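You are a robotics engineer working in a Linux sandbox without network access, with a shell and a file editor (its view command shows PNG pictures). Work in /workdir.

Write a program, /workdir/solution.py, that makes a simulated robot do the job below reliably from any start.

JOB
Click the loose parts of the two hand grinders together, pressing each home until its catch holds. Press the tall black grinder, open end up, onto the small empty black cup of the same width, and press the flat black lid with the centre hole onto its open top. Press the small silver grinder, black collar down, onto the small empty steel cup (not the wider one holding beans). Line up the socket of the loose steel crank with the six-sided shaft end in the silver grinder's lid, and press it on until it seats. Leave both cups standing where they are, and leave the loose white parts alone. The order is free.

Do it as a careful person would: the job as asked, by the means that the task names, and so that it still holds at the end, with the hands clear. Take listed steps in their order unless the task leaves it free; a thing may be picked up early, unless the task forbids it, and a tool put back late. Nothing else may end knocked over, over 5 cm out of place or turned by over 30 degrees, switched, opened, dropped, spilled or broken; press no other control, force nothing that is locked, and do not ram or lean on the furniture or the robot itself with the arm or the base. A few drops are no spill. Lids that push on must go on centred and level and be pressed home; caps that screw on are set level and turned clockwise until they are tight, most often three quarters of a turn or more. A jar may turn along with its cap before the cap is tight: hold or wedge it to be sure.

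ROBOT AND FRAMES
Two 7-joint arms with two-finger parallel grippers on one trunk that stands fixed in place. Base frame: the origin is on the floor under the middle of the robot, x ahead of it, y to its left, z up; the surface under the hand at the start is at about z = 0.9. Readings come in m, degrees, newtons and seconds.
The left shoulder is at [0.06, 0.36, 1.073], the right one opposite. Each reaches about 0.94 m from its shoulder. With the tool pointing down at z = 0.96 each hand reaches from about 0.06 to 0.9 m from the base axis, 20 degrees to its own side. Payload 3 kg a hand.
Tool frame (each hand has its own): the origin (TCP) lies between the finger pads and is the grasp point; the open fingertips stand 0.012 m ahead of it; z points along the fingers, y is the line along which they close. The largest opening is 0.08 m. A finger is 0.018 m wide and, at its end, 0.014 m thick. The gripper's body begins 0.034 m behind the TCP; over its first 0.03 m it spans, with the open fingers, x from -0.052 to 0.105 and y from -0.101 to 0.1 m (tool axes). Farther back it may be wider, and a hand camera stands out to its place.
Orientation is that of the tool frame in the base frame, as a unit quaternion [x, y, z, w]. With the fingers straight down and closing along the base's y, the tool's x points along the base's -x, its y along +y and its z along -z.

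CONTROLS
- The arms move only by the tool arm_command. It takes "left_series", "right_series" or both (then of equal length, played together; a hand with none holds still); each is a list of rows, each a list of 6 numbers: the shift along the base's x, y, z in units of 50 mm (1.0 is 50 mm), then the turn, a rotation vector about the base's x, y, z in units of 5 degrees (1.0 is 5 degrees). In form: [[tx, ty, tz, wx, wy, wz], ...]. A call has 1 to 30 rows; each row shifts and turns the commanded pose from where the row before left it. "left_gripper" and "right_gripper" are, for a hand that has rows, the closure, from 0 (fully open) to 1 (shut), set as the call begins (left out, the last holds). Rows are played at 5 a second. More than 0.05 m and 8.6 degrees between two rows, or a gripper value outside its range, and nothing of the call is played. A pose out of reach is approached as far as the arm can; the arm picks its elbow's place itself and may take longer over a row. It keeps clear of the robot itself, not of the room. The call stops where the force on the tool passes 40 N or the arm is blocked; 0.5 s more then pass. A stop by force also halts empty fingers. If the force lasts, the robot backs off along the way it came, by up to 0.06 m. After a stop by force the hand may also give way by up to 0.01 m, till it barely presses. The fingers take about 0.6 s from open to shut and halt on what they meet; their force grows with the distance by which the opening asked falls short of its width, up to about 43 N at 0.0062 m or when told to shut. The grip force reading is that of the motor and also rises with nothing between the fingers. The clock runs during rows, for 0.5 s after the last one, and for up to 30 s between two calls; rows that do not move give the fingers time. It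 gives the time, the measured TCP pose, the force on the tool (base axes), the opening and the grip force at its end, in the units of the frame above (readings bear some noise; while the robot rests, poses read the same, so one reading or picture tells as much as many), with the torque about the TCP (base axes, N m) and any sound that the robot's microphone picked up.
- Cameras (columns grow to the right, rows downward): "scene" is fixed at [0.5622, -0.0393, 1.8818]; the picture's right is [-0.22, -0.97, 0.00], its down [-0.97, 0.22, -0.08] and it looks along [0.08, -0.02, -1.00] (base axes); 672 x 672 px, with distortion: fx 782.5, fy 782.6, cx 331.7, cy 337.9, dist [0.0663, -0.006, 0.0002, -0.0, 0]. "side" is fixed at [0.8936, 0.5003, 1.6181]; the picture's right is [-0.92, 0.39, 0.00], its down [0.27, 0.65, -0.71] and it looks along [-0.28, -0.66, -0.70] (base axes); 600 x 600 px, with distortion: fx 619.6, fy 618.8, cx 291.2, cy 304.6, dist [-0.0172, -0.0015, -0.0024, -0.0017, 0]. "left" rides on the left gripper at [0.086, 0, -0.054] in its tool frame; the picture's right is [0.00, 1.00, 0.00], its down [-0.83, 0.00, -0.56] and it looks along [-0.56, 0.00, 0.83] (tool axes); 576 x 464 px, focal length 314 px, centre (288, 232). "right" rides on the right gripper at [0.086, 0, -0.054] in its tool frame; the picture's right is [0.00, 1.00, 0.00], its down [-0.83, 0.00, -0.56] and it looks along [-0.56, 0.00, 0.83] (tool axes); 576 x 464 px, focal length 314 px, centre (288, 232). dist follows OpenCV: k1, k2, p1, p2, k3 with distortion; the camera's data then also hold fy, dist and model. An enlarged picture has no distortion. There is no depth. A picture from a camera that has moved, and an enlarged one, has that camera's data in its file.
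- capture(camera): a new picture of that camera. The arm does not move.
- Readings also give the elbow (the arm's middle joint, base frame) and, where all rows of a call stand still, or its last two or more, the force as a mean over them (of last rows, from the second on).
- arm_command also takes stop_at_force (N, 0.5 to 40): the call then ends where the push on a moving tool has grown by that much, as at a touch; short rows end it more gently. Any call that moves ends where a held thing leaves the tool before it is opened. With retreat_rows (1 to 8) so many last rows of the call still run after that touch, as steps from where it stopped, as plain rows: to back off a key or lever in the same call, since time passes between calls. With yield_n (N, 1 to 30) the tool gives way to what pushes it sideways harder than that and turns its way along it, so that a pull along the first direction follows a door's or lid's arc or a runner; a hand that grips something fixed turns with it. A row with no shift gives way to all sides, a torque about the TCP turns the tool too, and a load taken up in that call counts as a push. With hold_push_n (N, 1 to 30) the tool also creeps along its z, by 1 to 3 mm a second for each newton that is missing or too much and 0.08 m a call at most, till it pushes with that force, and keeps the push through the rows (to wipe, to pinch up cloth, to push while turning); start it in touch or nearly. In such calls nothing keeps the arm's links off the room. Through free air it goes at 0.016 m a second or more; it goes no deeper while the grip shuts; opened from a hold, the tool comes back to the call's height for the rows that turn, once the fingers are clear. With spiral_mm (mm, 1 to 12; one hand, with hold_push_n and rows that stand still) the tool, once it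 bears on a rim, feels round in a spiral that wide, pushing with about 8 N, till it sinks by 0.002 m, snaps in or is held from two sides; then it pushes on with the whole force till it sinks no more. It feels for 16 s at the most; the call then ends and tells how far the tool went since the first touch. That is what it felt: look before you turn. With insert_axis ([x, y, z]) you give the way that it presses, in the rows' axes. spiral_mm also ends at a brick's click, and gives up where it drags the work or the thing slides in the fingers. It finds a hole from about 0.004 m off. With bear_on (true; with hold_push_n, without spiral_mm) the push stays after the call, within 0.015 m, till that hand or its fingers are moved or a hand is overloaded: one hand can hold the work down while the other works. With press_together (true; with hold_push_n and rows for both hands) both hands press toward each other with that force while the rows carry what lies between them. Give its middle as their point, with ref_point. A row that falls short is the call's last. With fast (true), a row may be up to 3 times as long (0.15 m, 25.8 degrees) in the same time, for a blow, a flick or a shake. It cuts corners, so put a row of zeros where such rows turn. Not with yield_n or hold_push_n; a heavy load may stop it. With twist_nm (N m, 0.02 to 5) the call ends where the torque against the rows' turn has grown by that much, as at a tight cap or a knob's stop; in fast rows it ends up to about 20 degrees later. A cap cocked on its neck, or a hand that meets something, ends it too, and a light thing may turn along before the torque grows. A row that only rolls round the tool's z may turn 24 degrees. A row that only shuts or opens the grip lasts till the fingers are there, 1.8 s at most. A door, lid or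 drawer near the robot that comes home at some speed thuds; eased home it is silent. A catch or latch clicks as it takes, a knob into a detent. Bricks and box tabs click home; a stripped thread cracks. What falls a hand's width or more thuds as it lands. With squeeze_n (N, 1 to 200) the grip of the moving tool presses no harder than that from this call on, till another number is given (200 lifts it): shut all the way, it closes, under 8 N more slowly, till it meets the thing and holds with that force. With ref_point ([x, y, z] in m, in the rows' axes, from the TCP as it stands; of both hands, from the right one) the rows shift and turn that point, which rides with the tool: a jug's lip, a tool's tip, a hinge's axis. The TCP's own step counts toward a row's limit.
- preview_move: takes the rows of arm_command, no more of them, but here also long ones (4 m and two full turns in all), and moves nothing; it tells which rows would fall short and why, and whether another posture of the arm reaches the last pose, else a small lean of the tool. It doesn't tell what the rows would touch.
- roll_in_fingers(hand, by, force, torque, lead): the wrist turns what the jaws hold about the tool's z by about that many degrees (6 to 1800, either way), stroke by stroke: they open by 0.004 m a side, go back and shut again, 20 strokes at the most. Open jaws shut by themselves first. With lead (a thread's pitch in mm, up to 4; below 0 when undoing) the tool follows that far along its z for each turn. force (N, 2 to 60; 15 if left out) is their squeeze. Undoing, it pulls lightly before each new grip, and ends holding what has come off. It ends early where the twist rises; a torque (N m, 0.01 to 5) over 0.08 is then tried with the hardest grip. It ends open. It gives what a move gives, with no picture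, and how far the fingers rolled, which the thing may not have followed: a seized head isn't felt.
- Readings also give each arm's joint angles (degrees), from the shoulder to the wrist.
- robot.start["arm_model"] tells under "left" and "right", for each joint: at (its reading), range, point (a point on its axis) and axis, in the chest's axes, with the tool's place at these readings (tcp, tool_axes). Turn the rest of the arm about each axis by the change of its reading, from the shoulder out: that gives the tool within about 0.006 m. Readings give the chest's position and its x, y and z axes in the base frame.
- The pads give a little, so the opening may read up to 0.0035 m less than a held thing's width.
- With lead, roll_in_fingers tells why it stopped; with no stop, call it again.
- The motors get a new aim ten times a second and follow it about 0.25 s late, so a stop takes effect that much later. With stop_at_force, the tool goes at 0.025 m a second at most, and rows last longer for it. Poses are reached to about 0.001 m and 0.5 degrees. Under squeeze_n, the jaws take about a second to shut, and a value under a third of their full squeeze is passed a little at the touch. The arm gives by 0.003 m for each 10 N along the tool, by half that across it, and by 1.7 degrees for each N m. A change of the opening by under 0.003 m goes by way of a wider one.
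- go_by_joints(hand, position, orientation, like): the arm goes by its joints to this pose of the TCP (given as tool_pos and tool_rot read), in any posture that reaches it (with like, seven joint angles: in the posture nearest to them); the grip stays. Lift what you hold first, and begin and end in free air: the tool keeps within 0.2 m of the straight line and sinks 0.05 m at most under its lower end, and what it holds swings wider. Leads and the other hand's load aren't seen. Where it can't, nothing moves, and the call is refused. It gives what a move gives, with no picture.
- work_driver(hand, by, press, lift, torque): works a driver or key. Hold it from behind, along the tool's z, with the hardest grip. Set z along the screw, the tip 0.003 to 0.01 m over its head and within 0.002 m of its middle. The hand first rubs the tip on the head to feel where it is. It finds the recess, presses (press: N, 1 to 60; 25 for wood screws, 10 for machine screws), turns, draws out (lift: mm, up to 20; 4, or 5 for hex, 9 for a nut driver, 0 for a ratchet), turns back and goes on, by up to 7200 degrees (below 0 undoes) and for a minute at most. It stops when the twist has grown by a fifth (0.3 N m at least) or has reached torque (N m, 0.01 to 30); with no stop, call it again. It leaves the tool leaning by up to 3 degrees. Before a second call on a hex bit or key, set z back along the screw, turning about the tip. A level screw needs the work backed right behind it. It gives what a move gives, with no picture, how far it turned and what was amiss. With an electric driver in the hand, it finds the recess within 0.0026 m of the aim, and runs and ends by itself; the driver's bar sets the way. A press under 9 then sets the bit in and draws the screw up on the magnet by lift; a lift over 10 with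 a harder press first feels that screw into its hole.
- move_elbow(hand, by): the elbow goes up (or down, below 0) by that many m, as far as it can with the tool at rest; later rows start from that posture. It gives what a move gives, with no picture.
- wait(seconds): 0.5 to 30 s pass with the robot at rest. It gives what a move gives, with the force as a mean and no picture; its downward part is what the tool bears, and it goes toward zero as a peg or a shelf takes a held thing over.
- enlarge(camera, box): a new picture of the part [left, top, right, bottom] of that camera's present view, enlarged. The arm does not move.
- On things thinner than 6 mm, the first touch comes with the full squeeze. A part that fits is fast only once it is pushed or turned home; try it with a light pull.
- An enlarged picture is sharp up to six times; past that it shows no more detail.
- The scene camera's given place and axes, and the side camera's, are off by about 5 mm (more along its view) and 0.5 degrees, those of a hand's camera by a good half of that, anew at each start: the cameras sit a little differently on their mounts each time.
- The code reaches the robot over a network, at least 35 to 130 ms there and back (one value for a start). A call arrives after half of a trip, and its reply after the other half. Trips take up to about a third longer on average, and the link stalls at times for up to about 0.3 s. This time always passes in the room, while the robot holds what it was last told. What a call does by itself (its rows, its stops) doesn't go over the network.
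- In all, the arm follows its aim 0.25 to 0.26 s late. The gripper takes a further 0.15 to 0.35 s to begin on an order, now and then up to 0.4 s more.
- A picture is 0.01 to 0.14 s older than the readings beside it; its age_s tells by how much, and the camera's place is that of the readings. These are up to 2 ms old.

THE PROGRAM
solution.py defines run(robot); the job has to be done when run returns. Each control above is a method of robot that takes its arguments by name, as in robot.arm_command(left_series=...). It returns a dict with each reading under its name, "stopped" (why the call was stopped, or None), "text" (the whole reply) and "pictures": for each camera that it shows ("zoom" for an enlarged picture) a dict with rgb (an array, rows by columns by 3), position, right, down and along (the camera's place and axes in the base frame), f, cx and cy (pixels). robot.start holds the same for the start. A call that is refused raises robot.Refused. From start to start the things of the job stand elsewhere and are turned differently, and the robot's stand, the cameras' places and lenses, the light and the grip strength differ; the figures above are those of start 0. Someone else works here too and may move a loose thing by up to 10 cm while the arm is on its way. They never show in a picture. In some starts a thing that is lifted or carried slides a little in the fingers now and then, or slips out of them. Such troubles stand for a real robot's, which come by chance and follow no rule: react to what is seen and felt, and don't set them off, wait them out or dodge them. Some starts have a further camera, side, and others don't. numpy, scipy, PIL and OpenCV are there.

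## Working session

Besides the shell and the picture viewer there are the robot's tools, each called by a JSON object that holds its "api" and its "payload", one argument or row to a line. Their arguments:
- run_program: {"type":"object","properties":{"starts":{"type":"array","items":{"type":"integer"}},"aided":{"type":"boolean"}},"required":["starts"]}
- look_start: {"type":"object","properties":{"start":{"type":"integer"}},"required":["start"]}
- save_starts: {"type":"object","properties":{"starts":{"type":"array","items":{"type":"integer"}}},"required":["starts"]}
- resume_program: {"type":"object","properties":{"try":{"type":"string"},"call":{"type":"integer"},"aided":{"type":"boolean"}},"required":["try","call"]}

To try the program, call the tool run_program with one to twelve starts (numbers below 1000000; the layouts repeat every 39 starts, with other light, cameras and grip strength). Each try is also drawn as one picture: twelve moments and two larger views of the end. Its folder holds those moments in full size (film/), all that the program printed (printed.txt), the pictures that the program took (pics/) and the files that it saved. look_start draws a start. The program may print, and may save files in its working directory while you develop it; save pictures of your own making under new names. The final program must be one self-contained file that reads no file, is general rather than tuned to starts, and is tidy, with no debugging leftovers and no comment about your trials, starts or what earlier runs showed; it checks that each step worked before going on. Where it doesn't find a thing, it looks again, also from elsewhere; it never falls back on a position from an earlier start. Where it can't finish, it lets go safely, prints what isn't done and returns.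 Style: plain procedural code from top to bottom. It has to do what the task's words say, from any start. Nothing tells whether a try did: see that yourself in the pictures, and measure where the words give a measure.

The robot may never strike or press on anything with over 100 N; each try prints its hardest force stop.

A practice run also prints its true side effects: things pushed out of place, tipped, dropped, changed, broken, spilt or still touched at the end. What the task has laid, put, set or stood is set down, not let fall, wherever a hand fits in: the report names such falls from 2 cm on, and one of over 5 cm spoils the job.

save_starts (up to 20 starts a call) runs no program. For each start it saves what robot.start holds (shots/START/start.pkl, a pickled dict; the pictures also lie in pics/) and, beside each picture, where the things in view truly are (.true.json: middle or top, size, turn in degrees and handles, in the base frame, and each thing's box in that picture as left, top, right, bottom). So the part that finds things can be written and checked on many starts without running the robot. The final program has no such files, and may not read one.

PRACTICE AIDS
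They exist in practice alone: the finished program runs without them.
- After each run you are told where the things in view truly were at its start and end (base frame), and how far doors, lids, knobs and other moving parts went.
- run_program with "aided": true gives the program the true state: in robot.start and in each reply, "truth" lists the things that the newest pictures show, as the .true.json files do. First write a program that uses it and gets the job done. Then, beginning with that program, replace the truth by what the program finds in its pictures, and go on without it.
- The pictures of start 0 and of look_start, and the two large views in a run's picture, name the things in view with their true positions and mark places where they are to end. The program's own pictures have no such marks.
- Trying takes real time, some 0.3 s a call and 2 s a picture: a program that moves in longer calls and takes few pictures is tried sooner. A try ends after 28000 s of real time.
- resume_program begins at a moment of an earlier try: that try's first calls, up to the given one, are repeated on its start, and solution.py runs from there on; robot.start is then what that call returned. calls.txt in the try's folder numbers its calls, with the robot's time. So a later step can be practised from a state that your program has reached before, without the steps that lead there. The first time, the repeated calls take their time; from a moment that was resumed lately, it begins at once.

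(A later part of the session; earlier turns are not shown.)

```bash
cd /workdir; cat src/a_base.py
```

```text
"""Click the loose parts of two hand grinders together.

Each joint is made the same way: find the things, measure the seat and the part
with a hand camera, choose a grip that is in reach and clear of the neighbours,
carry the part over, check how it sits in the fingers, feel it in, press it home.
Lengths are in metres and angles in degrees, in the base frame unless noted.
"""
import cv2
import numpy as np
from scipy import ndimage
from scipy.optimize import least_squares
from scipy.spatial import ConvexHull
from scipy.spatial.transform import Rotation

# ---------------------------------------------------------------- the robot

HANDS = ("left", "right")
SHOULDER = {"left": np.array([0.06, 0.36, 1.073]), "right": np.array([0.06, -0.36, 1.073])}
WRIST_SIGN = {"left": -1, "right": 1}   # the two wrists turn farthest in opposite senses
WRIST_RANGE = (-100, 195)               # usable heading of the tool against the arm's own
ARM_LENGTH = 0.708                      # shoulder to wrist, a little short of stretched
UP = np.array([0.0, 0.0, 1.0])
POINT_DOWN = np.diag([-1.0, 1.0, -1.0])
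CAMERA_PLACE = np.array([0.0861, 0.0, -0.0545])
CAMERA_AXES = np.array([[0, -0.828, -0.5607], [1, 0, 0], [0, -0.5607, 0.828]])
FINGERTIP = 0.012                       # how far the fingertips stand ahead of the TCP
FINGER_WIDTH = 0.018
PALM = 0.031                            # how far behind the TCP a held thing may reach

# Balls (x, y, z, radius) in the tool frame that cover the hand, its camera and the wrist.
HAND_BALLS = np.array(
    [[0, y, z, 0.022] for y in np.linspace(-0.084, 0.084, 9) for z in (-0.052, -0.075, -0.095)]
    + [[-0.038, 0, z, 0.022] for z in (-0.055, -0.072)]
    + [[0.094, 0, -0.066, 0.021], [0.07, 0, -0.078, 0.01], [0.05, 0, -0.086, 0.01]]
    + [[0, y, -0.13, 0.03] for y in (-0.07, 0.07)]
    + [[0, 0, z, 0.05] for z in (-0.135, -0.17, -0.21)])

# ---------------------------------------------------------------- the things

RADIUS = 0.0235                         # of both grinders, their cups and the lid
SHAFT_CORNER = 0.003                    # from the middle of the six-sided shaft end to a corner
SHAFT_DEPTH = 0.002                     # of the shaft end under the silver grinder's top

# A round thing's origin is the middle of its top, the crank's the top of its socket.
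HEIGHT = {"black cup": 0.052, "steel cup": 0.052, "black grinder": 0.1225, "silver grinder": 0.1058,
          "lid": 0.013, "crank": 0.0152}
SEAT = {"black grinder": "black cup", "silver grinder": "steel cup", "lid": "black grinder", "crank": "silver grinder"}
RISE = {"black grinder": 0.0996, "silver grinder": 0.0837, "lid": 0.0095, "crank": 0.004}   # over the seat, when home
TIP = {"black grinder": 0.115, "silver grinder": 0.0985, "lid": 0.013, "crank": 0.0145}      # the edge that goes in first
WIDTH = {"black grinder": 0.0467, "silver grinder": 0.0467, "lid": 0.0457, "crank": 0.0126}  # as the shut jaws read it
HANGING = {"lid": 0.048, "crank": 0.123}   # the fingers' height over the table when it hangs clear from them

# How bright each top is against the wood.
SHADE = {"black cup": (0, 0.3), "steel cup": (0.3, 1), "lid": (0.3, 1), "silver grinder": (0.75, 9),
         "black grinder": (0, 0.75)}

# The circles that show on each thing's top (radii) and round each part's wall (radius, depth).
TOP_RINGS = {"black cup": (0.0235, 0.0224), "steel cup": (0.0235, 0.0224), "black grinder": (0.0235, 0.0209),
             "silver grinder": (0.0233, 0.0082, 0.0058), "lid": (0.023, 0.0082, 0.0057)}
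SIDE_RINGS = {"black grinder": ((RADIUS, 0.0107), (RADIUS, 0.0131), (RADIUS, 0.0992), (0.0218, 0.1148)),
              "silver grinder": ((RADIUS, 0.0073), (RADIUS, 0.0179), (RADIUS, 0.0203), (RADIUS, 0.0832),
                                 (0.0218, 0.0974)),
              "lid": ((RADIUS, 0.0066),)}
UNDER_RINGS = ((RADIUS, 0.0074), (0.0057, 0.0074), (0.0202, 0.013), (0.0183, 0.013))   # on an upturned lid

# The crank's x points to the knob and its z along the socket.
CRANK_PITCH = 11.4                      # it lies with its knob end down by so much
CAP_RADIUS = 0.00435
SOCKET_RADIUS = 0.00495
SOCKET_END = 0.014                      # where the socket's wall ends, short of its bevel
CRANK_SIDE = np.array([[-6.8, 3.5, -0.35], [-5.65, 5.45, -0.35], [0, 6.7, -0.35], [27, 5.95, -0.35],
                       [33, 5.8, 0.85], [52, 6, 7.2], [76, 7.25, 7.2]]) / 1000
CRANK_RIDGES = np.array([[-6.75, 3.5, -2.3], [83, 5, 10.5], [83, 5, 43.5]]) / 1000   # ends of edges across it
KNOB = np.array([0.095, 0, 0.027])      # the middle of the knob, which spins
KNOB_SIZE = np.array([0.028, 0.019, 0.035])
CRANK_BALLS = np.array([[0, 0, -0.007, 0.008], [0.015, 0, -0.001, 0.007], [0.03, 0, -0.001, 0.007],
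                        [0.045, 0, 0.005, 0.007], [0.06, 0, 0.006, 0.007], [0.075, 0, 0.006, 0.008],
                        [0.095, 0, 0.018, 0.017], [0.095, 0, 0.031, 0.017]])

AREA = ([0.4, -0.72], [1.1, 0.72])      # the part of the table that is searched and mapped
# Where the left hand looks at the table from: x, y, heading and lean. The right one mirrors it.
LOOKOUTS = ((0.5, 0.36, -10, -10), (0.56, 0.1, 0, -10), (0.76, 0.1, 180, -22), (0.76, 0.36, -170, -22))
# Lines of sight of a hand camera: length, angle from the tool's z towards the fingers, and angle to the side.
SIGHTS = ((0.15, 44, 0), (0.17, 34, 0), (0.2, 20, 0), (0.24, 36, 0))
LOADED_SIGHTS = ((0.17, 34, 0), (0.2, 20, 0), (0.22, 12, 0), (0.21, 25, -26), (0.21, 25, 26))
TALLEST = 0.26                          # the hands start higher over the table than this
PATIENCE = 20                           # how many setbacks are borne before giving up
FINE = 0.002                            # cell of the maps in which things are sought
COARSE = 0.006                          # cell of the map of everything else on the table

# What the program has learned so far: the last reply, the cameras' true mounts, the
# table's height, where things stand and what each hand carries.
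state = {}


# ---------------------------------------------------------------- geometry

def turn(axes, angles):
    return Rotation.from_euler(axes, angles, degrees=True).as_matrix()


def angle_between(axes, other):
    return np.degrees(Rotation.from_matrix(axes @ other.T).magnitude())


def whim():
    """A small random cost that grows with the setbacks, so that what has failed is not just done again."""
    return min(state["setbacks"], 4) * state["random"].uniform()


def attitude(heading, lean):
    """Tool axes with level jaws; a positive lean points the fingers away from the camera."""
    return turn("ZY", [heading, -lean]) @ POINT_DOWN


def bearing(hand, place):
    return np.degrees(np.arctan2(place[1] - SHOULDER[hand][1], place[0] - SHOULDER[hand][0]))


def tool_angles(hand, place, axes):
    """Heading, roll and pitch of the tool, the heading unwrapped the way the wrist can turn."""
    angles = Rotation.from_matrix(axes @ POINT_DOWN).as_euler("ZXY", degrees=True)
    ahead, sign = bearing(hand, place), WRIST_SIGN[hand]
    angles[0] = ahead + sign * ((sign * (angles[0] - ahead) + 135) % 360 - 135)
    return angles


def wrist_place(hand, place, axes):
    flange = place - 0.207 * axes[:, 2]
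    out = flange - SHOULDER[hand]
    out = out - (out @ axes[:, 2]) * axes[:, 2]
    return flange - 0.088 * out / np.linalg.norm(out)


def stretch(hand, place, axes):
    return np.linalg.norm(wrist_place(hand, place, axes) - SHOULDER[hand])


def in_reach(hand, place, axes):
    for other, spot, other_axes in state["unreached"]:
        if other == hand and np.linalg.norm(spot - place) < 0.06 and np.trace(axes.T @ other_axes) > 2.88:
            return False
    twist = WRIST_SIGN[hand] * (tool_angles(hand, place, axes)[0] - bearing(hand, place))
    return WRIST_RANGE[0] <= twist <= WRIST_RANGE[1] and 0.25 < stretch(hand, place, axes) < ARM_LENGTH


def circle(centre, radius, count=120):
    angle = np.arange(count) * 2 * np.pi / count
    return np.asarray(centre) + radius * np.stack([np.cos(angle), np.sin(angle), 0 * angle], -1)


def placed(balls, place, axes):
    return np.c_[place + balls[:, :3] @ axes.T, balls[:, 3]]


# ---------------------------------------------------------------- keeping clear

def balls_of(name):
    """Balls (x, y, z, radius) in a thing's own frame that cover it."""
    if name == "crank":
        return CRANK_BALLS
    if name == "lid":
        return np.c_[circle(-0.006 * UP, 0.015, 8), np.full(8, 0.009)]
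    return np.array([[0, 0, -depth, 0.025] for depth in np.linspace(0.015, HEIGHT[name] - 0.02, 6)])


def is_fallen(name):
    return state["things"][name]["axes"][2, 2] < 0.5


def middle_of(name):
    return (balls_of(name)[:, :3].min(0) + balls_of(name)[:, :3].max(0)) / 2


def from_edge(places):
    """How far inside the table's outline the places are."""
    return -(places[..., :2] @ state["outline"][:, :2].T + state["outline"][:, 2]).max(-1)


def obstacles(without=()):
    """The things of the job as upright columns (x, y, radius, top)."""
    columns = [np.zeros((0, 4))]
    for name, thing in state["things"].items():
        if name in without:
            continue
        if name == "crank" or is_fallen(name):
            balls = placed(balls_of(name), thing["place"], thing["axes"])
            columns.append(np.c_[balls[:, :2], balls[:, 3], balls[:, 2] + balls[:, 3]])
        else:
            columns.append([[*thing["place"][:2], RADIUS, thing["place"][2] + 0.007]])
    return np.vstack(columns)


def gaps_to(columns, balls):
    """Each ball's distance from the columns and from everything else that stands on the table."""
    cells = ((balls[:, :3] - [*AREA[0], state["table"]]) / COARSE).T[::-1]
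    others = ndimage.map_coordinates(state["room"], cells, order=1, mode="nearest")
    aside = np.linalg.norm(balls[:, None, :2] - columns[:, :2], axis=2) - columns[:, 2]
    above = balls[:, None, 2] - columns[:, 3]
    things = np.hypot(np.maximum(aside, 0), np.maximum(above, 0)).min(1, initial=1)
    return np.minimum(things, others) - balls[:, 3]


def clearance(hand, place, axes, columns, opening=0.08, load=None):
    """Least distance of the hand, the forearm and the load (balls, tool frame) from the things."""
    fingers = np.array([[0, side * (opening / 2 + out), z, 0.011]
                        for side in (-1, 1) for out, z in ((0.006, 0.004), (0.012, -0.01), (0.019, -0.025))])
    wrist = wrist_place(hand, place, axes)
    back = SHOULDER[hand] + 0.25 * UP - wrist
    bulge = 0.075 * np.cross(place - 0.207 * axes[:, 2] - wrist, axes[:, 2]) / 0.088
    forearm = [[*(wrist + aside + back * along / np.linalg.norm(back)), 0.07]
               for along in (0, 0.07, 0.14, 0.21) for aside in (0, bulge)]
    body = np.vstack([placed(HAND_BALLS, place, axes), forearm])
    loose = placed(fingers if load is None else np.vstack([fingers, load]), place, axes)
    over_table = (body[:, 2] - body[:, 3]).min() - state["table"]
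    return min(over_table, gaps_to(columns, np.vstack([body, loose])).min())


# ---------------------------------------------------------------- moving

def tool_pose(hand):
    reply = state["reply"]
    return np.array(reply[hand + "_tool_pos"]), Rotation.from_quat(reply[hand + "_tool_rot"]).as_matrix()


def opening_of(hand):
    return state["reply"][hand + "_finger_gap"]


def listen(reply):
    state["clicks"] += "snap" in reply["text"] or "click" in reply["text"]


def play(robot, hand, rows, **options):
    """Play rows of [shift, turn] and keep track of the pose commanded; return why they were stopped, if so."""
    rows = np.array(rows, float)
    for part in np.split(rows, range(30, len(rows), 30)):
        reply = robot.arm_command(**{hand + "_series": (part / [0.05, 0.05, 0.05, 5, 5, 5]).tolist()}, **options)
        state["reply"], stopped = reply, reply["stopped"]
        listen(reply)
        place, axes = state["aim"][hand]
        for row in part:
            place, axes = place + row[:3], Rotation.from_rotvec(row[3:], degrees=True).as_matrix() @ axes
        state["aim"][hand] = place, axes
        trace(hand, reply, options)  #DBG
        if stopped or "hold_push_n" in options:
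            touched = not stopped or "changed by" in stopped
            state["aim"][hand] = tool_pose(hand)[0], axes if touched else tool_pose(hand)[1]
        if stopped:
            return stopped
    return None


def poses_along(hand, corners, step, twist):
    """Poses along straight lines through the corner poses, the first corner left out."""
    poses = []
    for (place, axes), (next_place, next_axes) in zip(corners, corners[1:]):
        angles, next_angles = tool_angles(hand, place, axes), tool_angles(hand, next_place, next_axes)
        count = int(max(np.linalg.norm(next_place - place) / step, np.linalg.norm(next_angles - angles) / twist)) + 1
        for share in np.arange(1, count + 1) / count:
            poses.append((place + share * (next_place - place),
                          turn("ZXY", angles + share * (next_angles - angles)) @ POINT_DOWN))
    return poses


def move(robot, hand, corners, step=0.035):
    """Move along straight lines through the corner poses; the last row is short, so that it ends true."""
    last, rows = state["aim"][hand], []
    for pose in poses_along(hand, [last] + corners, step, 7.5):
        rows.append(np.r_[pose[0] - last[0], Rotation.from_matrix(pose[1] @ last[1].T).as_rotvec(degrees=True)])
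        last = pose
    stopped = play(robot, hand, rows[:-1] + [0.85 * rows[-1], 0.15 * rows[-1], np.zeros(6)])
    place, axes = state["aim"][hand]
    state["aim"][hand] = place + 0.4 * (tool_pose(hand)[0] - place), axes
    return stopped


def lift(robot, hand, height):
    place, axes = state["aim"][hand]
    move(robot, hand, [(place + height * UP, axes)], step=0.01)


def lower(robot, hand, way, force, step=0.002):
    """Go straight down till the push has grown by the force; say whether it has."""
    count = int(way / step) + 1
    return bool(play(robot, hand, [[0, 0, -way / count, 0, 0, 0]] * count, stop_at_force=force))


def creep(robot, hand, way):
    """Sink with a light push till the tool bears on something; say whether it does within the way."""
    top = tool_pose(hand)[0][2]
    while tool_pose(hand)[0][2] > top - way:
        height = tool_pose(hand)[0][2]
        play(robot, hand, [np.zeros(6)] * 6, hold_push_n=3, insert_axis=[0, 0, -1])
        check_load(hand)
        if height - tool_pose(hand)[0][2] < 0.004:
            return True
    return False


def settle(robot, hand, place, axes, point=np.zeros(3)):
    """Go to the pose, again and again, till a point of the tool truly stands over its place."""
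    move(robot, hand, [(place, axes)], step=0.01)
    for _ in range(7):
        now, now_axes = tool_pose(hand)
        aim = place + (axes - now_axes) @ point
        if np.linalg.norm((now - aim)[:2]) < 0.0004:
            return
        move(robot, hand, [(aim + 0.003 * UP, axes), (aim, axes)], step=0.01)


def set_jaws(robot, hand, opening, squeeze=200):
    closure = float(np.clip(1 - opening / 0.08, 0, 1))
    play(robot, hand, [np.zeros(6)] * 4, squeeze_n=squeeze, **{hand + "_gripper": closure})


def within_reach(hand, place, axes):
    """The place, drawn towards the shoulder as far as the arm's length asks."""
    inward = (SHOULDER[hand] - place) * [1, 1, 0]
    for _ in range(40):
        if stretch(hand, place, axes) < ARM_LENGTH:
            break
        place = place + 0.005 * inward / np.linalg.norm(inward)
    return place


def route(hand, place, axes):
    """Corner poses of the lowest way to the pose: straight up, across in free air and straight down."""
    held = state["held"][hand]
    columns, load = obstacles(), held["balls"] if held else None
    start, goal, ways = state["aim"][hand], (place, axes), []
    for height in [0, *(state["table"] + np.arange(0.1, 0.41, 0.03))]:
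        up, down = ((np.r_[end[0][:2], max(end[0][2], height)], end[1]) for end in (start, goal))
        legs = [[(within_reach(hand, *pose), pose[1]) for pose in poses_along(hand, leg, 0.02, 7)]
                for leg in ([start, up], [up, down], [down, goal])]
        across = legs[0][-1:] + legs[1]
        room = min(clearance(hand, *pose, columns, opening_of(hand), load) for pose in across)
        if held:
            room = min(room, *((placed(load, *pose) @ [0, 0, 1, -1]).min() - state["table"] for pose in across))
        ways.append((room, sum(legs, [])))
        if room > 0.025:
            break
    return thinned(hand, start, max(ways, key=lambda way: way[0])[1])


def thinned(hand, start, poses):
    """Drop the poses that lie on the straight line between their neighbours."""
    points = np.array([np.r_[place, tool_angles(hand, place, axes) * 0.003] for place, axes in [start] + poses])
    bends = np.linalg.norm(np.diff(points, 2, axis=0), axis=1) > 0.0005
    return [pose for pose, bend in zip(poses, bends) if bend] + poses[-1:]


def travel(robot, hand, place, axes, exact=True):
    """Go to a pose over the things on the table; raises if the hand does not get there, and remembers that."""
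    for _ in range(2):
        stopped = move(robot, hand, route(hand, place, axes), step=0.02 if state["held"][hand] else 0.035)
        check_load(hand)
        if stopped:
            raise RuntimeError(f"the {hand} hand was stopped on its way: {stopped}")
        now, now_axes = tool_pose(hand)
        if np.linalg.norm(now - place) < 0.005 and angle_between(now_axes, axes) < 2:
            return
        state["aim"][hand] = now, now_axes
    state["unreached"].append((hand, place, axes))
    if exact:
        raise RuntimeError(f"the {hand} hand did not reach its place")


def skim(robot, hand, place):
    """Carry the load low towards the place as far as the way is free; say whether it has gone anywhere."""
    (start, axes), columns, free = state["aim"][hand], obstacles(), []
    for pose in poses_along(hand, [(start, axes), (np.r_[place[:2], start[2]], axes)], 0.01, 7):
        room = clearance(hand, *pose, columns, opening_of(hand), state["held"][hand]["balls"])
        if room < 0.03 or not in_reach(hand, *pose):
            break
        free.append(pose)
    if len(free) > 2:
        move(robot, hand, free[-1:], step=0.015)
        check_load(hand)
    return len(free) > 2


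def check_load(hand):
    held = state["held"][hand]
    if held and opening_of(hand) < held["width"] - 0.006:
        state["held"][hand] = None
        raise RuntimeError(f"the {held['name']} slipped out of the fingers")


def rise(robot, hand):
    """Go straight up over everything that may stand on the table."""
    place, axes = state["aim"][hand] = tool_pose(hand)
    if place[2] < state["table"] + TALLEST:
        line = poses_along(hand, [(place, axes), (np.r_[place[:2], state["table"] + TALLEST + 0.03], axes)], 0.02, 7)
        move(robot, hand, [(within_reach(hand, *pose), axes) for pose in line])


def park(robot, hand):
    """Bring the empty hand back to where it hides nothing and is out of the other one's way."""
    place = np.array([0.38, SHOULDER[hand][1], state["table"] + 0.35])
    if np.linalg.norm(tool_pose(hand)[0] - place) > 0.01:
        travel(robot, hand, place, attitude(0, 0), exact=False)
```

```bash
cd /workdir; cat src/b_see.py
```

```text
# ---------------------------------------------------------------- pictures

def mounted(view, mount):
    """Place and axes of the camera of a view; a hand camera's follow from the tool and its mount."""
    if view["hand"] is None:
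        return view["position"], np.array([view["right"], view["down"], view["along"]]).T
    place, axes = view["tool"]
    tilt = Rotation.from_rotvec(mount[3:]).as_matrix()
    return place + axes @ (CAMERA_PLACE + mount[:3]), axes @ tilt @ CAMERA_AXES


def camera_of(view):
    return mounted(view, state["mount"].get(view["hand"]))


def project(view, points):
    """Pixels (column, row) at which the points show; those behind the camera land far outside."""
    place, axes = camera_of(view)
    local = (np.asarray(points) - place) @ axes
    flat = local[..., :2] / np.maximum(local[..., 2:], 1e-4)
    if view.get("dist") is not None:
        square = np.minimum((flat ** 2).sum(-1, keepdims=True), 1)
        flat = flat * (1 + view["dist"][0] * square + view["dist"][1] * square ** 2)
    return flat * [view["f"], view.get("fy", view["f"])] + [view["cx"] - 0.5, view["cy"] - 0.5]


def onto_plane(view, pixels, height, camera=None):
    """Where the sight lines through the pixels of a hand camera meet a level plane."""
    place, axes = camera or camera_of(view)
    flat = (pixels - [view["cx"] - 0.5, view["cy"] - 0.5]) / view["f"]
    rays = np.c_[flat, np.ones(len(flat))] @ axes.T
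    return place + rays * (height - place[2]) / rays[:, 2:]


def as_view(reply, picture, hand):
    state["truth"] = reply.get("truth")  #DBG
    listen(reply)
    view = dict(picture, hand=hand, tool=tool_pose(hand) if hand else None)
    keep(view)  #DBG
    return with_maps(view)


def with_maps(view):
    """Add brightness, greyness (high on steel, below zero on wood) and woodiness to a view."""
    red, green, blue = cv2.split(cv2.GaussianBlur(view["rgb"].astype(np.float32), (0, 0), 0.8))
    view["light"] = (red + green + blue) / 3
    view["grey"] = blue - 0.55 * red
    view["wood"] = (red - blue) / (red + 25)
    view["edges"] = edge_field(view["rgb"])
    return view


def capture(robot, camera):
    reply = robot.capture(camera=camera)
    return as_view(reply, reply["pictures"][camera], camera if camera in HANDS else None)


def close_up(robot, hand, points, margin):
    """An enlarged picture from the hand's camera that takes in the points and a margin round them."""
    points = (np.reshape(points, (-1, 1, 3)) + margin * np.vstack([np.eye(3), -np.eye(3)])).reshape(-1, 3)
    plain = dict(state["lens"][hand], hand=hand, tool=tool_pose(hand))
    size = np.array(plain["rgb"].shape[1::-1], float)
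    pixels = np.clip(project(plain, points), 0, size)
    half = size / 2 * np.clip((np.ptp(pixels, axis=0) / size).max(), 1 / 6, 0.95)
    middle = np.clip((pixels.min(0) + pixels.max(0)) / 2, half, size - half)
    reply = robot.enlarge(camera=hand, box=[float(edge) for edge in np.r_[middle - half, middle + half]])
    return as_view(reply, reply["pictures"]["zoom"], hand)


def close_up_of(robot, hand, outline, place, axes, margin):
    """An enlarged picture of a thing that is thought to have that pose."""
    eye = (camera_of({"hand": hand, "tool": tool_pose(hand)})[0] - place) @ axes
    return close_up(robot, hand, place + outline(eye)[:, 0] @ axes.T, margin)


def sample(image, pixels):
    """The image's values at the pixels, NaN outside of it."""
    return ndimage.map_coordinates(image, [pixels[..., 1], pixels[..., 0]], order=1, cval=np.nan)


def edges_across(view, image, points, outward, span):
    """Per point, the pixel within span along outward where the image falls most, and that fall."""
    start = project(view, points)
    way = project(view, points + 0.0005 * outward) - start
    scale = np.linalg.norm(way, axis=1, keepdims=True) / 0.0005
    reach = np.maximum(span * scale, 2.5)
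    steps = np.arange(-reach.max() - 3, reach.max() + 3, 0.25)
    lines = start[:, None] + steps[:, None] * (way / scale / 0.0005)[:, None]
    fall = -4 * np.nan_to_num(ndimage.gaussian_filter1d(sample(image, lines), 3, axis=1, order=1))
    fall[np.abs(steps) > reach] = 0
    best = fall.argmax(1)
    return lines[np.arange(len(best)), best], fall.max(1)


# ---------------------------------------------------------------- fitting outlines

def edge_field(rgb):
    """Per pixel, twice the angle of the edge there as a vector, of length near 1 on any clear edge."""
    image = cv2.GaussianBlur(np.sqrt(rgb.astype(np.float32) + 10), (0, 0), 0.9)
    field = -((cv2.Sobel(image, cv2.CV_32F, 1, 0) + 1j * cv2.Sobel(image, cv2.CV_32F, 0, 1)) ** 2).sum(2)
    strength = np.abs(field)
    floor = 8 * np.median(strength) + 0.5
    field = field / np.sqrt((strength + floor) * (cv2.dilate(strength, np.ones((5, 5))) + floor))
    return np.dstack([field.real, field.imag]).astype(np.float32)


def ring_edges(radius, height, count=48, eye=None):
    """Edges (point, direction) round the z axis; with an eye, those on the wall that it faces."""
    outward = circle([0, 0, 0], 1, count)
    edges = np.stack([radius * outward + height * UP, np.cross(UP, outward)], 1)
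    return edges if eye is None else edges[outward @ eye > radius + 0.15 * np.linalg.norm(eye[:2])]


def line_edges(corners, step):
    """Edges (point, direction) along straight lines through the corners."""
    edges = []
    for start, end in zip(np.array(corners), np.array(corners[1:])):
        length = np.linalg.norm(end - start)
        count = max(1, round(length / step))
        edges += [[start + (end - start) * (index + 0.5) / count, (end - start) / length] for index in range(count)]
    return np.array(edges)


def wall_edges(radius, low, high, eye, step=0.004):
    """The two straight outlines of a round wall, as the eye sees them."""
    ahead, aside = np.arctan2(eye[1], eye[0]), np.arccos(radius / max(np.linalg.norm(eye[:2]), radius))
    feet = [radius * np.array([np.cos(angle), np.sin(angle), 0]) for angle in (ahead - aside, ahead + aside)]
    return np.vstack([line_edges([foot + low * UP, foot + high * UP], step) for foot in feet])


def top_edges(name):
    return np.vstack([ring_edges(radius, 0, 40) for radius in TOP_RINGS[name]])


def hexagon_edges(eye):
    """The shaft's end, with a corner on the x axis."""
    return line_edges(circle([0, 0, 0], SHAFT_CORNER, 6)[[0, 1, 2, 3, 4, 5, 0]], 0.0007)


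def crank_profile(eye):
    """The crank's edges for an eye beside it."""
    near = np.vstack([CRANK_SIDE[2:], [0.1, 0.0071, 0.0073]]) * [1, np.sign(eye[1]), 1]
    edges = [line_edges(near, 0.004), line_edges(near - 0.0022 * UP, 0.004),
             wall_edges(SOCKET_RADIUS, -SOCKET_END, -0.004, eye, 0.002),
             ring_edges(SOCKET_RADIUS, -SOCKET_END, 18, eye)]
    length, _, height = KNOB_SIZE / 2
    knob = [wall_edges(length, 0.002 - height, height - 0.002, eye - KNOB, 0.003)]
    knob += [line_edges([[x, near[0, 1], end] for x in (0.004 - length, length - 0.004)], 0.003) for end in (-height, height)]
    return np.vstack(edges + [np.vstack(knob) + [KNOB, np.zeros(3)]])


def crank_edges(eye):
    if eye[2] < 0.65 * abs(eye[1]) and abs(eye[1]) > 0.5 * abs(eye[0] - 0.05):
        return crank_profile(eye)
    sides = np.vstack([(CRANK_SIDE * [1, -1, 1])[::-1], CRANK_SIDE])
    edges = [ring_edges(CAP_RADIUS, 0, 40), line_edges(sides[5:-5], 0.001), line_edges(sides[:6], 0.003),
             line_edges(sides[-6:], 0.003)]
    if eye[2] < -1.4 * eye[0]:   # from behind, the socket shows under the head, and from lower still the knob's ends
        edges += [wall_edges(SOCKET_RADIUS, 0.0005 - SOCKET_END, -0.0085, eye, 0.0007),
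                  ring_edges(SOCKET_RADIUS, -SOCKET_END, 48, eye)]
        edges += [line_edges([end * [1, -1, 1], end], 0.001) for end in CRANK_RIDGES[:1 + 2 * (eye[2] < -0.3 * eye[0])]]
    edges = np.vstack(edges)
    sight = (edges[:, 0] - eye) / np.linalg.norm(edges[:, 0] - eye, axis=1, keepdims=True)
    return edges[np.abs((sight * edges[:, 1]).sum(1)) < 0.98]


def edges_of(name, eye):
    """The edges that the eye sees of a thing, in the thing's frame."""
    if name == "crank":
        return crank_edges(eye)
    if name == "lid" and eye[2] < 0:
        return np.vstack([ring_edges(radius, -depth) for radius, depth in UNDER_RINGS])
    edges = [ring_edges(radius, -depth, 64, eye) for radius, depth in SIDE_RINGS.get(name, ())]
    if "grinder" in name:
        return np.vstack(edges + [wall_edges(RADIUS, -RISE[name], -0.03, eye), ring_edges(RADIUS, 0, 64, eye)])
    return np.vstack(edges + [top_edges(name)])


def edge_scores(view, field, edges, places, axes):
    """For each pose, how well the edges lie on edges of the picture, from -1 to 1."""
    points, ways = (edges[:, part] @ axes.transpose(0, 2, 1) for part in (0, 1))
    pixels = project(view, places[:, None] + points)
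    way = (project(view, places[:, None] + points + 0.0005 * ways) - pixels) @ [1, 1j]
    way = (way / (np.abs(way) + 1e-9)) ** 2
    seen = cv2.remap(field, np.clip(pixels, -9, 9999).astype(np.float32), None, cv2.INTER_LINEAR)
    return (seen[..., 0] * way.real + seen[..., 1] * way.imag).mean(1)


def fit_outline(views, outline, place, axes, spread, frame=np.eye(3)):
    """The pose at which the outline fits the views best, its score, and the score of the pose given.

    outline(eye) gives a thing's edges in its own frame. The search covers spread: three
    shifts and three turns about the thing's origin, both in the axes of the frame.
    """
    random, spread = np.random.default_rng(0), np.array(spread, float)
    eyes = [(camera_of(view)[0] - place) @ axes for view in views]
    outlines = [outline(eye) for eye in eyes]
    fields = {blur: [cv2.GaussianBlur(view["edges"], (0, 0), 0.3 + blur * view["f"] / np.linalg.norm(eye))
                     for view, eye in zip(views, eyes)] for blur in (0.0008, 0.0004, 0.0002, 0.0)}

    def poses(trials):
        change = trials * spread
        turns = Rotation.from_rotvec(change[:, 3:] @ frame.T, degrees=True).as_matrix()
        return place + change[:, :3] @ frame.T, turns @ axes

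    def worth(trials, blur):
        scores = np.mean([edge_scores(*one, *poses(trials)) for one in zip(views, fields[blur], outlines)], 0)
        return scores * (1 - 0.01 * (trials ** 2).sum(1))

    def refined(trials):
        for blur in np.repeat(list(fields), 5):
            best = trials[np.argsort(-worth(trials, blur))[:20]]
            first, second, third = best[random.integers(0, len(best), (3, 150))]
            noise = random.normal(0, 1, (150, 6)) * (0.002 + 20 * blur) * random.uniform(0, 2, (150, 1))
            trials = np.vstack([best, first + 0.7 * (second - third) + noise * (spread > 0)])
        return best[0]

    found = [np.zeros(6), refined(random.normal(0, 0.05, (200, 6)) * (spread > 0))]
    trials = random.uniform(-1, 1, (5000, 6)) * (spread > 0)
    trials[3000:] *= random.choice([0.07, 1], (2000, 6))
    trials = trials[np.argsort(-worth(trials, max(fields)))]
    while len(found) < 6 and len(trials):
        near = np.linalg.norm((trials - trials[0]) * spread / np.repeat([0.0025, 6], 3), axis=1) < 1
        found.append(refined(trials[near]))
        trials = trials[~near]
    scores = worth(np.array(found), 0.0)
    places, turns = poses(np.array(found))
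    return places[scores.argmax()], turns[scores.argmax()], scores.max(), scores[0]


# ---------------------------------------------------------------- measuring round tops

def trace_rim(view, name, guess, search):
    """Pixels on the outline of the round top that is within search of the guess, or None."""
    place = fit_outline([view], lambda eye: top_edges(name), guess, np.eye(3), [search, search, 0, 0, 0, 0])[0]
    fit = np.r_[place[:2], RADIUS]
    outward = circle([0, 0, 0], 1)
    for span in (0.0018, 0.001, 0.0006):
        pixels, fall = edges_across(view, view["grey"], np.r_[fit[:2], guess[2]] + fit[2] * outward, outward, span)
        flat = onto_plane(view, pixels, guess[2])[:, :2]

        def misses(fit):
            return (np.linalg.norm(flat - fit[:2], axis=1) - fit[2]) * (fall > 1.5)

        fit = least_squares(misses, fit, loss="cauchy", f_scale=0.0001, x_scale=0.001).x
    good = (fall > 1.5) & (np.abs(misses(fit)) < 0.0002)
    print("   rim", view.get("id"), (fit * 1000).round(2), good.mean().round(2))  #DBG
    return pixels[good] if good.mean() > 0.55 and abs(fit[2] - RADIUS) < 0.0018 else None


def rim_misses(traces, rim, mount=None):
    """How far the traced pixels lie off a level circle (x, y, z, radius), as the cameras see it."""
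    misses = []
    for view, pixels in traces:
        camera = camera_of(view) if mount is None else mounted(view, mount)
        out = onto_plane(view, pixels, rim[2], camera) - rim[:3]
        sight = (rim[:3] - camera[0]) / np.linalg.norm(rim[:3] - camera[0])
        away = np.linalg.norm(out, axis=1)
        misses.append((away - rim[3]) * np.sqrt(1 - (out @ sight / away) ** 2) / np.sqrt(len(pixels)))
    return np.concatenate(misses)


def viewpoints(hand, spot, size=0):
    """Tool poses, in reach and in free air, from which the camera sees past the fingers to a thing of that size."""
    columns, held, found = obstacles(), state["held"][hand], []
    for distance, angle, aside in LOADED_SIGHTS if held else SIGHTS:
        sight = turn("xy", [aside, -angle])[:, 2]
        if distance * np.radians(56 - angle) < size or (held and hides(held["balls"], sight)):
            continue
        for axes in [attitude(bearing(hand, spot) + heading, lean)
                     for heading in range(-180, 180, 20) for lean in range(-45, 31, 15)]:
            along = axes @ sight
            place = spot - distance * along - axes @ CAMERA_PLACE
            if -along[2] < 0.6 or not in_reach(hand, place, axes):
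                continue
            line = np.c_[spot + 0.01 * UP - np.linspace(0.05 + size, distance, 8)[:, None] * along, np.full(8, 0.024)]
            load = placed(held["balls"], place, axes) if held else np.zeros((0, 4))
            if (clearance(hand, place, axes, columns, load=held and held["balls"]) > 0.02
                    and gaps_to(columns, line).min() > 0 and (load[:, 2] - load[:, 3] > state["table"] + 0.02).all()):
                found.append({"pose": (place, axes), "sight": along, "distance": distance, "angle": angle,
                              "slant": np.degrees(np.arccos(min(1, -along[2]))), "angles": tool_angles(hand, place, axes)})
    return found


def hides(balls, sight):
    """Whether the balls, in the tool frame, cover what the hand's camera sees in that direction."""
    centres = balls[:, :3] - CAMERA_PLACE
    distances = np.linalg.norm(centres, axis=1)
    return (np.arccos(centres @ sight / distances) < balls[:, 3] / distances + 0.13).any()


def best_viewpoints(hand, spot, heading, size=0):
    """A steep viewpoint, and a second one from another side near the heading the hand will need."""
    found = viewpoints(hand, spot, size)
    if not found:
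        raise RuntimeError("no viewpoint is in reach")
    first = min(found, key=lambda one: (one["slant"] + 200 * one["distance"] + 0.05 * abs(one["angles"][0] - heading)
                                        + 5 * whim()))

    def cost(one):
        apart = np.degrees(np.arccos(np.clip(one["sight"] @ first["sight"], -1, 1)))
        return (3 * max(0, 28 - apart) + 0.5 * one["slant"] + 200 * one["distance"]
                + 0.3 * abs(one["angles"][0] - heading) + 5 * whim())

    return [first, min(found, key=cost)]


def look_at_rim(robot, hand, name, viewpoint, guess, search):
    travel(robot, hand, *viewpoint["pose"], exact=False)
    view = close_up(robot, hand, circle(guess, RADIUS, 12), search + 0.004)
    pixels = trace_rim(view, name, guess, search)
    if pixels is None:
        return None
    flat = onto_plane(view, pixels, guess[2])
    fit = least_squares(lambda fit: np.linalg.norm(flat[:, :2] - fit[:2], axis=1) - fit[2],
                        np.r_[guess[:2], RADIUS], x_scale=0.001).x
    guess[:2] = fit[:2]
    return view, pixels


def doubt(name, complaint):
    """Forget a thing's place, so that the next search prefers another; return the error to raise."""
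    state["doubts"].append((name, state["things"].pop(name)["place"]))
    return RuntimeError(f"the {name} {complaint}")


def bare_tops():
    """The round things whose tops show."""
    hidden = [SEAT[part] for part in SEAT.keys() - state["loose"] - {"crank"}]
    return [name for name in SHADE if name not in hidden]


def standing_height(name):
    """How high over the table a thing's origin is, be it loose or home on its seat."""
    return standing_height(SEAT[name]) + RISE[name] if name in SEAT.keys() - state["loose"] else HEIGHT[name]


def measure_top(robot, hand, name, heading):
    """Measure the middle of a thing's round top from two sides; raises if it is not there."""
    thing = state["things"][name]
    guess, traces = thing["place"].copy(), []
    for viewpoint in best_viewpoints(hand, guess, heading):
        traces.append(look_at_rim(robot, hand, name, viewpoint, guess, 0.004 if traces else 0.015))
        if traces[-1] is None:
            raise doubt(name, "is not where it was seen")
    fit = least_squares(lambda rim: rim_misses(traces, rim), np.r_[guess, RADIUS], x_scale=0.001)
    print("   top", name, (fit.x * 1000).round(2), (np.linalg.norm(fit.fun) * 1000).round(3))  #DBG
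    if np.linalg.norm(fit.fun) > 0.0006 or abs(fit.x[3] - RADIUS) > 0.0008 or abs(fit.x[2] - guess[2]) > 0.003:
        raise doubt(name, "does not look as it should")
    state["tables"].append(fit.x[2] - standing_height(name))
    state["table"] = np.median(state["tables"])
    thing["place"] = np.r_[fit.x[:2], state["table"] + standing_height(name)]
    return [view for view, _ in traces]


def measure_shaft(views):
    """Find how the six-sided shaft end in the silver grinder's lid is turned."""
    thing = state["things"]["silver grinder"]
    _, thing["axes"], score, _ = fit_outline(views, hexagon_edges, thing["place"] - SHAFT_DEPTH * UP, np.eye(3),
                                             [0.0005, 0.0005, 0, 0, 0, 31])
    print("   shaft", Rotation.from_matrix(thing["axes"]).as_rotvec(degrees=True)[2].round(1), round(score, 2), [t["yaw"] for t in state["truth"] or [] if t["name"] == "small coffee grinder"])  #DBG
    if score < 0.3:
        raise RuntimeError("the shaft end does not show clearly")


def measure_lying(robot, hand, name, guesses, heading):
    """Look from two sides at a part that lies in about one of these poses; say whether it does, and note which."""
    def outline(eye):
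        return edges_of(name, eye)

    points = np.vstack([placed(balls_of(name), *guess)[:, :3] for guess in guesses])
    views = []
    for viewpoint in best_viewpoints(hand, points.mean(0), heading, 0.05):
        travel(robot, hand, *viewpoint["pose"], exact=False)
        views.append(close_up(robot, hand, points, 0.035))
    fits = []
    for place, axes in guesses:
        for shift in (-0.015, 0, 0.015):
            ahead = shift * axes[:, 0 if name == "crank" else 2] * [1, 1, 0]
            fits.append(fit_outline(views, outline, place + ahead, axes, [0.012, 0.012, 0, 0, 0, 12]))
    place, axes, _, _ = max(fits, key=lambda fit: fit[2])
    place, axes, score, _ = fit_outline(views, outline, place, axes, [0.002, 0.002, 0.002, 0, 0, 1])
    print("   lying", name, views[0]["id"], (place * 1000).round(2), (np.degrees(np.arctan2(*axes[1::-1, 0 if name == "crank" else 2])).round(1), axes[2].round(1).tolist()), round(score, 2), np.round(sorted(fit[2] for fit in fits)[::-1][:7], 2))  #DBG
    if score > 0.42:
        state["things"][name] = {"place": place, "axes": axes}
    return score > 0.42


def calibrate(robot, hand):
    """Find how the camera truly sits on the hand, from views all round a thing's round top."""
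    if hand in state["calibrated"]:
        return
    options = {name: [one for one in viewpoints(hand, state["things"][name]["place"]) if one["slant"] < 46]
               for name in bare_tops() if name in state["things"] and not is_fallen(name)
               and name not in state["loose"] & {"lid"} and (name != SEAT["crank"] or "crank" in state["loose"])}
    name = max(options, key=lambda name: len(options[name]) * (1 + 0.3 * whim()), default=None)
    if name is None or len(options[name]) < 7:
        raise RuntimeError("no round top can be seen from all sides")
    guess, found = state["things"][name]["place"].copy(), options[name]
    traits = np.array([np.r_[one["pose"][1].ravel(), one["angle"] / 30, one["distance"] / 0.1] for one in found])
    chosen = [0]
    while len(chosen) < 7:
        chosen.append(np.linalg.norm(traits[:, None] - traits[chosen], axis=2).min(1).argmax())
    traces = []
    for viewpoint in sorted((found[index] for index in chosen), key=lambda one: WRIST_SIGN[hand] * one["angles"][0]):
        traces.append(look_at_rim(robot, hand, name, viewpoint, guess, 0.012 if any(traces) else 0.02))
    traces = [one for one in traces if one]
    if len(traces) < 6:
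        raise doubt(name, "is not where it was seen")
    weights = np.repeat([0.0001 / 0.003, 0.0001 / 0.005], 3)
    fit = least_squares(lambda x: np.r_[rim_misses(traces, x[:4], x[4:]), x[4:] * weights],
                        np.r_[guess, RADIUS, np.zeros(6)], x_scale=0.001)
    print("   cal", hand, name, (fit.x * 1000).round(2), (np.linalg.norm(fit.fun) * 1000).round(3))  #DBG
    if np.linalg.norm(fit.fun) > 0.0007 or abs(fit.x[3] - RADIUS) > 0.0008:
        raise RuntimeError(f"the views of the {name} do not agree")
    state["mount"][hand] = fit.x[4:]
    state["calibrated"].add(hand)
    state["things"][name]["place"] = fit.x[:3]


def level_grid(low, high, height, cell):
    """Points on a level plane; x grows along the columns and y down the rows."""
    x, y = np.meshgrid(np.arange(low[0], high[0], cell), np.arange(low[1], high[1], cell))
    return np.stack([x, y, np.full_like(x, height)], -1)
```

```bash
cd /workdir; cat src/c_find.py
```

```text
# ---------------------------------------------------------------- searching the table

def lay(view, image, cells):
    """What the image shows at each cell of a grid; zero where it is out of view."""
    return cv2.remap(image, np.clip(project(view, cells), -9, 9999).astype(np.float32), None, cv2.INTER_LINEAR)


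def disc(radius):
    reach = np.arange(-int(radius), int(radius) + 1)
    return (np.hypot(*np.meshgrid(reach, reach)) <= radius).astype(np.uint8)


def slack(view):
    """How far from its true place a thing on the table may show in the view."""
    return 0.011 if view["hand"] is None else 0.0015 if view["hand"] in state["calibrated"] else 0.0045


def with_masks(view):
    """Add to a view where the fingers leave it free, where it shows bare wood, and its brightness against the wood's."""
    rows, columns = view["wood"].shape
    view["free"] = np.ones((rows, columns), np.float32)
    if view["hand"]:
        view["free"][round(0.69 * rows):, np.abs(np.arange(columns) - view["cx"]) > 0.19 * columns] = 0
    if "hidden" in view:
        view["free"][round(0.69 * rows):] = view["free"][pixels_of(view, view["hidden"])] = 0
    wood = view["wood"] * view["free"] > 0.35
    if wood.mean() < 0.02:
        return None
    view["bare"] = view["free"] * (view["wood"] > 0.55 * np.median(view["wood"][wood]))
    view["shade"] = view["light"] / np.median(view["light"][wood])
    return view


def table_outline(views):
    """The sides of the table's top as far as it has been seen, as rows (outward normal, offset)."""
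    wide = (np.subtract(AREA[0], 0.2), np.add(AREA[1], 0.4))
    cells = level_grid(*wide, state["table"], COARSE)
    bare, free = np.sum([lay(view, np.dstack([view["bare"], view["free"]]), cells) for view in views], 0).transpose(2, 0, 1)
    wood = ndimage.binary_opening((bare > 0.6 * free) & (bare > 1.5), disc(3))
    return ConvexHull(cells[wood][:, :2]).equations


def ring_map(views, height):
    """Per cell of the plane at that height: how well a round top shows there, and how bright it is."""
    offsets = np.arange(-RADIUS - FINE, RADIUS + 1.5 * FINE, FINE)
    offsets = (offsets - offsets.mean()) + 1j * (offsets - offsets.mean())[:, None]
    ring = np.exp(-((np.abs(offsets) - RADIUS + 0.0005) / FINE) ** 2)
    kernel = -ring / ring.sum() * np.exp(2j * np.angle(offsets))
    inside = disc(0.75 * RADIUS / FINE).astype(np.float32)
    cells = level_grid(*AREA, state["table"] + height, FINE)
    score, shade, count = 0, 0, 0
    for view in views:
        seen = lay(view, np.dstack([view["edges"], view["shade"], view["free"]]), cells)
        field = seen[..., 0] + 1j * seen[..., 1]
        along_y, along_x = np.gradient((project(view, cells) @ [1, 1j]).astype(np.complex64))
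        across = np.conj(1j * np.sqrt(field))
        field = -np.abs(field) * np.exp(2j * np.arctan2((across * along_y).real, (across * along_x).real))
        fit = cv2.filter2D(field.real, -1, kernel.real) + cv2.filter2D(field.imag, -1, kernel.imag)
        shows = cv2.filter2D(seen[..., 3], -1, inside / inside.sum()) > 0.95
        score = score + shows * cv2.dilate(fit, disc(slack(view) / FINE))
        shade = shade + shows * cv2.filter2D(seen[..., 2], -1, inside / inside.sum())
        count = count + shows
    return cv2.GaussianBlur(score / (count + 1), (0, 0), 1), shade / np.maximum(count, 1)


def hidden_spots(views):
    """The spots over the table through which no view sees bare wood, as far as they rest on the table."""
    masks = [cv2.erode(np.dstack([view["bare"], view["free"]]), disc(1 + 400 * slack(view))) for view in views]
    heights = state["table"] + np.arange(COARSE / 2, TALLEST, COARSE)
    spots, hidden = np.array([level_grid(*AREA, height, COARSE) for height in heights]), [False]
    for cells in spots:
        bare, seen = np.sum([lay(view, mask, cells) * over_table(view, cells)[..., None]
                             for view, mask in zip(views, masks)], 0).transpose(2, 0, 1)
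        hidden.append((bare < 0.2 * seen + 0.1) & ((seen > 1.5) | hidden[-1]))
    hidden = np.array(hidden[1:])
    low = hidden & (spots[..., 2] < state["table"] + 0.06)
    hidden &= ndimage.binary_dilation(low.any(0), disc(0.02 / COARSE))
    return spots[ndimage.binary_propagation(low, mask=low | ndimage.binary_opening(hidden, np.ones((1, 3, 3))))]


def over_table(view, spots):
    """Whether the view has the table behind the spots."""
    eye = camera_of(view)[0]
    return from_edge(eye + (spots - eye) * (eye[2] - state["table"]) / (eye[2] - spots[..., 2:])) > 0.01


def pixels_of(view, balls):
    """Where in the view the balls show."""
    mask, eye = np.zeros(view["wood"].shape, np.uint8), camera_of(view)[0]
    for ball in balls:
        radius = 1.3 * (ball[3] + slack(view)) * view["f"] / np.linalg.norm(ball[:3] - eye)
        cv2.circle(mask, np.clip(project(view, ball[:3]), -999, 9999).astype(int).tolist(), round(radius), 1, -1)
    return mask > 0


def height_map(views):
    """How high things stand on each cell: at most as high as is hidden, and about as high as the views prove.

    What hides the wood on a line of sight is at least as high as the lowest hidden spot on that line.
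    """
    spots = hidden_spots(views)
    known = [ball for name, thing in state["things"].items()
             for ball in placed(balls_of(name), thing["place"], thing["axes"])]
    heights, proven = spots[:, 2] - state["table"], np.zeros(len(spots))
    for view in views:
        size = np.array(view["bare"].shape) - 1
        pixels = tuple(np.clip(project(view, spots)[:, ::-1].round(), 0, size).astype(int).T)
        lowest = np.full(view["bare"].shape, TALLEST, np.float32)
        np.minimum.at(lowest, pixels, heights)
        thing = cv2.erode(view["free"] - view["bare"], disc(2), borderValue=0) * ~pixels_of(view, known)
        proven = np.maximum(proven, (cv2.erode(lowest, disc(5)) * thing)[pixels] * over_table(view, spots))
    most, least = np.zeros((2, *level_grid(*AREA, 0, COARSE).shape[:2]), np.float32)
    cells = tuple(((spots[:, :2] - AREA[0]) / COARSE).round().astype(int).T[::-1])
    np.maximum.at(most, cells, heights + COARSE / 2)
    np.maximum.at(least, cells, proven)
    return np.minimum(most, 1.4 * cv2.dilate(least, disc(0.03 / COARSE)) + 0.025)


def unexplained(heights):
    """The height map without the things whose places are known."""
    columns, cells = obstacles(), level_grid(*AREA, 0, COARSE)
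    aside = np.linalg.norm(cells[..., None, :2] - columns[:, :2], axis=3) - columns[:, 2]
    return heights * (aside.min(2, initial=1) > 0.012)


def rests_of(name):
    """The ways in which a part can lie along the table's x: its axes and its origin's height."""
    if name == "crank":
        return [(turn("y", CRANK_PITCH), HEIGHT[name])] + [(turn("YX", [-2.5, roll]), 0.0067) for roll in (-89, 89)]
    return [(turn("y", 90), RADIUS)] if "grinder" in name else []


def footprint_matches(name, covered):
    """The poses of rest at which the part's footprint best matches the covered cells of the table; the best first."""
    offsets, matches = level_grid([-25 * COARSE] * 2, [25.5 * COARSE] * 2, 0, COARSE), []
    for rest, height in rests_of(name):
        cells = level_grid(*AREA, state["table"] + height, COARSE)
        for axes in [turn("z", heading) @ rest for heading in range(0, 360, 6)]:
            balls = placed(balls_of(name), np.zeros(3), axes)
            aside = (np.linalg.norm(offsets[..., None, :2] - balls[:, :2], axis=3) - balls[:, 3]).min(2)
            inside, around = aside < 0.002, np.abs(aside - 0.016) < 0.008
            match = cv2.filter2D(covered, -1, inside / inside.sum() - around / around.sum())
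            for row, column in np.argwhere((match > 0.35) & (match == cv2.dilate(match, disc(4)))):
                matches.append((match[row, column], cells[row, column], axes))
    poses = []
    for _, place, axes in sorted(matches, key=lambda match: -match[0]):
        if all(np.linalg.norm(place - other[0]) > 0.04 or angle_between(axes, other[1]) > 40 for other in poses):
            poses.append((place, axes))
    return poses


def find_lying(robot, name, covered):
    """Look closely at the likeliest of the covered patches till the part is found lying on one."""
    guesses = [guess for guess in footprint_matches(name, covered.astype(np.float32))
               if min(np.linalg.norm(guess[0] - shoulder) for shoulder in SHOULDER.values()) < 1]
    for _ in range(3):
        if not guesses:
            return
        middles = np.array([place + axes @ middle_of(name) for place, axes in guesses])
        near = np.linalg.norm(middles - middles[0], axis=1) < 0.04
        hand = HANDS[int(middles[0, 1] < 0)]
        park(robot, HANDS[hand == "left"])
        calibrate(robot, hand)
        poses = [guesses[index] for index in np.flatnonzero(near)[:8]]
        if viewpoints(hand, middles[0], 0.05) and measure_lying(robot, hand, name, poses, bearing(hand, middles[0])):
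            return
        guesses = [guesses[index] for index in np.flatnonzero(~near)]


def find_top(views, name, earlier):
    """Find the thing's round top and note its place, and that of all that is joined to it."""
    score, shade = ring_map(views, standing_height(name))
    cells = level_grid(*AREA, state["table"] + standing_height(name), FINE)
    score[(shade < SHADE[name][0]) | (shade > SHADE[name][1])] *= 0.5
    for other, thing in state["things"].items():
        score[np.linalg.norm((cells - thing["place"])[..., :2], axis=2) < 0.04 * (other != "crank")] = 0
    ranked = score.copy()
    for other, place in state["doubts"]:
        ranked[np.linalg.norm(cells - place, axis=2) < 0.02 * (other == name)] *= 0.8
    best = np.unravel_index(np.argmax(ranked * (score > 0.3)), score.shape)
    print("   found", name, cells[best].round(3), score[best].round(2), shade[best].round(2))  #DBG
    if score[best] <= 0.3:
        return
    for part in stack_of(name):
        thing = earlier.get(part)
        if not thing or np.linalg.norm(thing["place"][:2] - cells[best][:2]) > 0.008 or thing["axes"][2, 2] < 0.5:
            thing = {"place": np.r_[cells[best][:2], state["table"] + standing_height(part)],
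                     "axes": thing["axes"] if thing and part == "crank" else np.eye(3)}
        state["things"][part] = thing


def stack_of(name):
    """The thing and all that is joined to it."""
    stack = {name}
    for part in 2 * list(SEAT.keys() - state["loose"]):
        if stack & {part, SEAT[part]}:
            stack |= {part, SEAT[part]}
    return stack


def map_room(heights):
    """Note for every spot over the table how far it is from what the height map shows."""
    levels = np.arange(0, TALLEST + 0.12, COARSE)[:, None, None]
    free = levels >= heights * ndimage.binary_opening(heights > 0, np.ones((2, 2)))
    free[0, 0, 0] = False
    state["room"] = (ndimage.distance_transform_edt(free) - 0.5) * COARSE


def look_from(robot, hand, poses):
    views = []
    for place, axes in poses:
        place = place + 0.01 * whim() * state["random"].uniform(-1, 1, 3) * [1, 1, 0]
        travel(robot, hand, within_reach(hand, place, axes), axes, exact=False)
        views.append(capture(robot, hand))
    return views


def survey(robot):
    """Find the things of the job, however they lie, and map what else stands on the table."""
    for hand in HANDS:
        if np.linalg.norm(tool_pose(hand)[0][:2] - SHOULDER[hand][:2]) > 0.34:
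            rise(robot, hand)
    for hand in HANDS:
        park(robot, hand)
    views = [capture(robot, camera) for camera in state["lens"] if camera not in HANDS]
    for hand, side in zip(HANDS, (1, -1)):
        set_jaws(robot, hand, 0.08)
        views += look_from(robot, hand, [(np.array([x, side * y, state["table"] + 0.345]), attitude(side * heading, lean))
                                         for x, y, heading, lean in LOOKOUTS])
        park(robot, hand)
    views = [view for view in map(with_masks, views) if view]
    state["outline"] = table_outline(views)
    earlier, state["things"] = state["things"], {}
    for name in bare_tops():
        find_top(views, name, earlier)
    heights = unexplained(height_map(views))
    map_room(heights)
    for name in ("black grinder", "silver grinder", "crank"):
        if name in state["loose"] and name not in state["things"]:
            find_lying(robot, name, (heights > 0) & ~state["clutter"])
            heights = unexplained(heights)
            map_room(heights)
    if len(state["things"]) == len(HEIGHT):
        state["clutter"] = heights > 0


def follow_seat(robot, hand):
    """Look for the seat of the held part round its last place; say whether it was found."""
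    name = SEAT[state["held"][hand]["name"]]
    rise(robot, hand)
    place = np.r_[tool_pose(hand)[0][:2], state["table"] + TALLEST + 0.06]
    axes = attitude(tool_angles(hand, *tool_pose(hand))[0], -10)
    sides = (-0.17, -0.1, 0.1, 0.17) if "cup" in name else (-0.07, 0, 0.07)
    views = look_from(robot, hand, [(place + axes @ [0, side, 0], axes) for side in sides])
    for view in views:
        view["hidden"] = placed(state["held"][hand]["balls"], *view["tool"])
    earlier = {part: state["things"].pop(part, None) for part in stack_of(name)}
    find_top([view for view in map(with_masks, views) if view], name, earlier)
    return name in state["things"]
```

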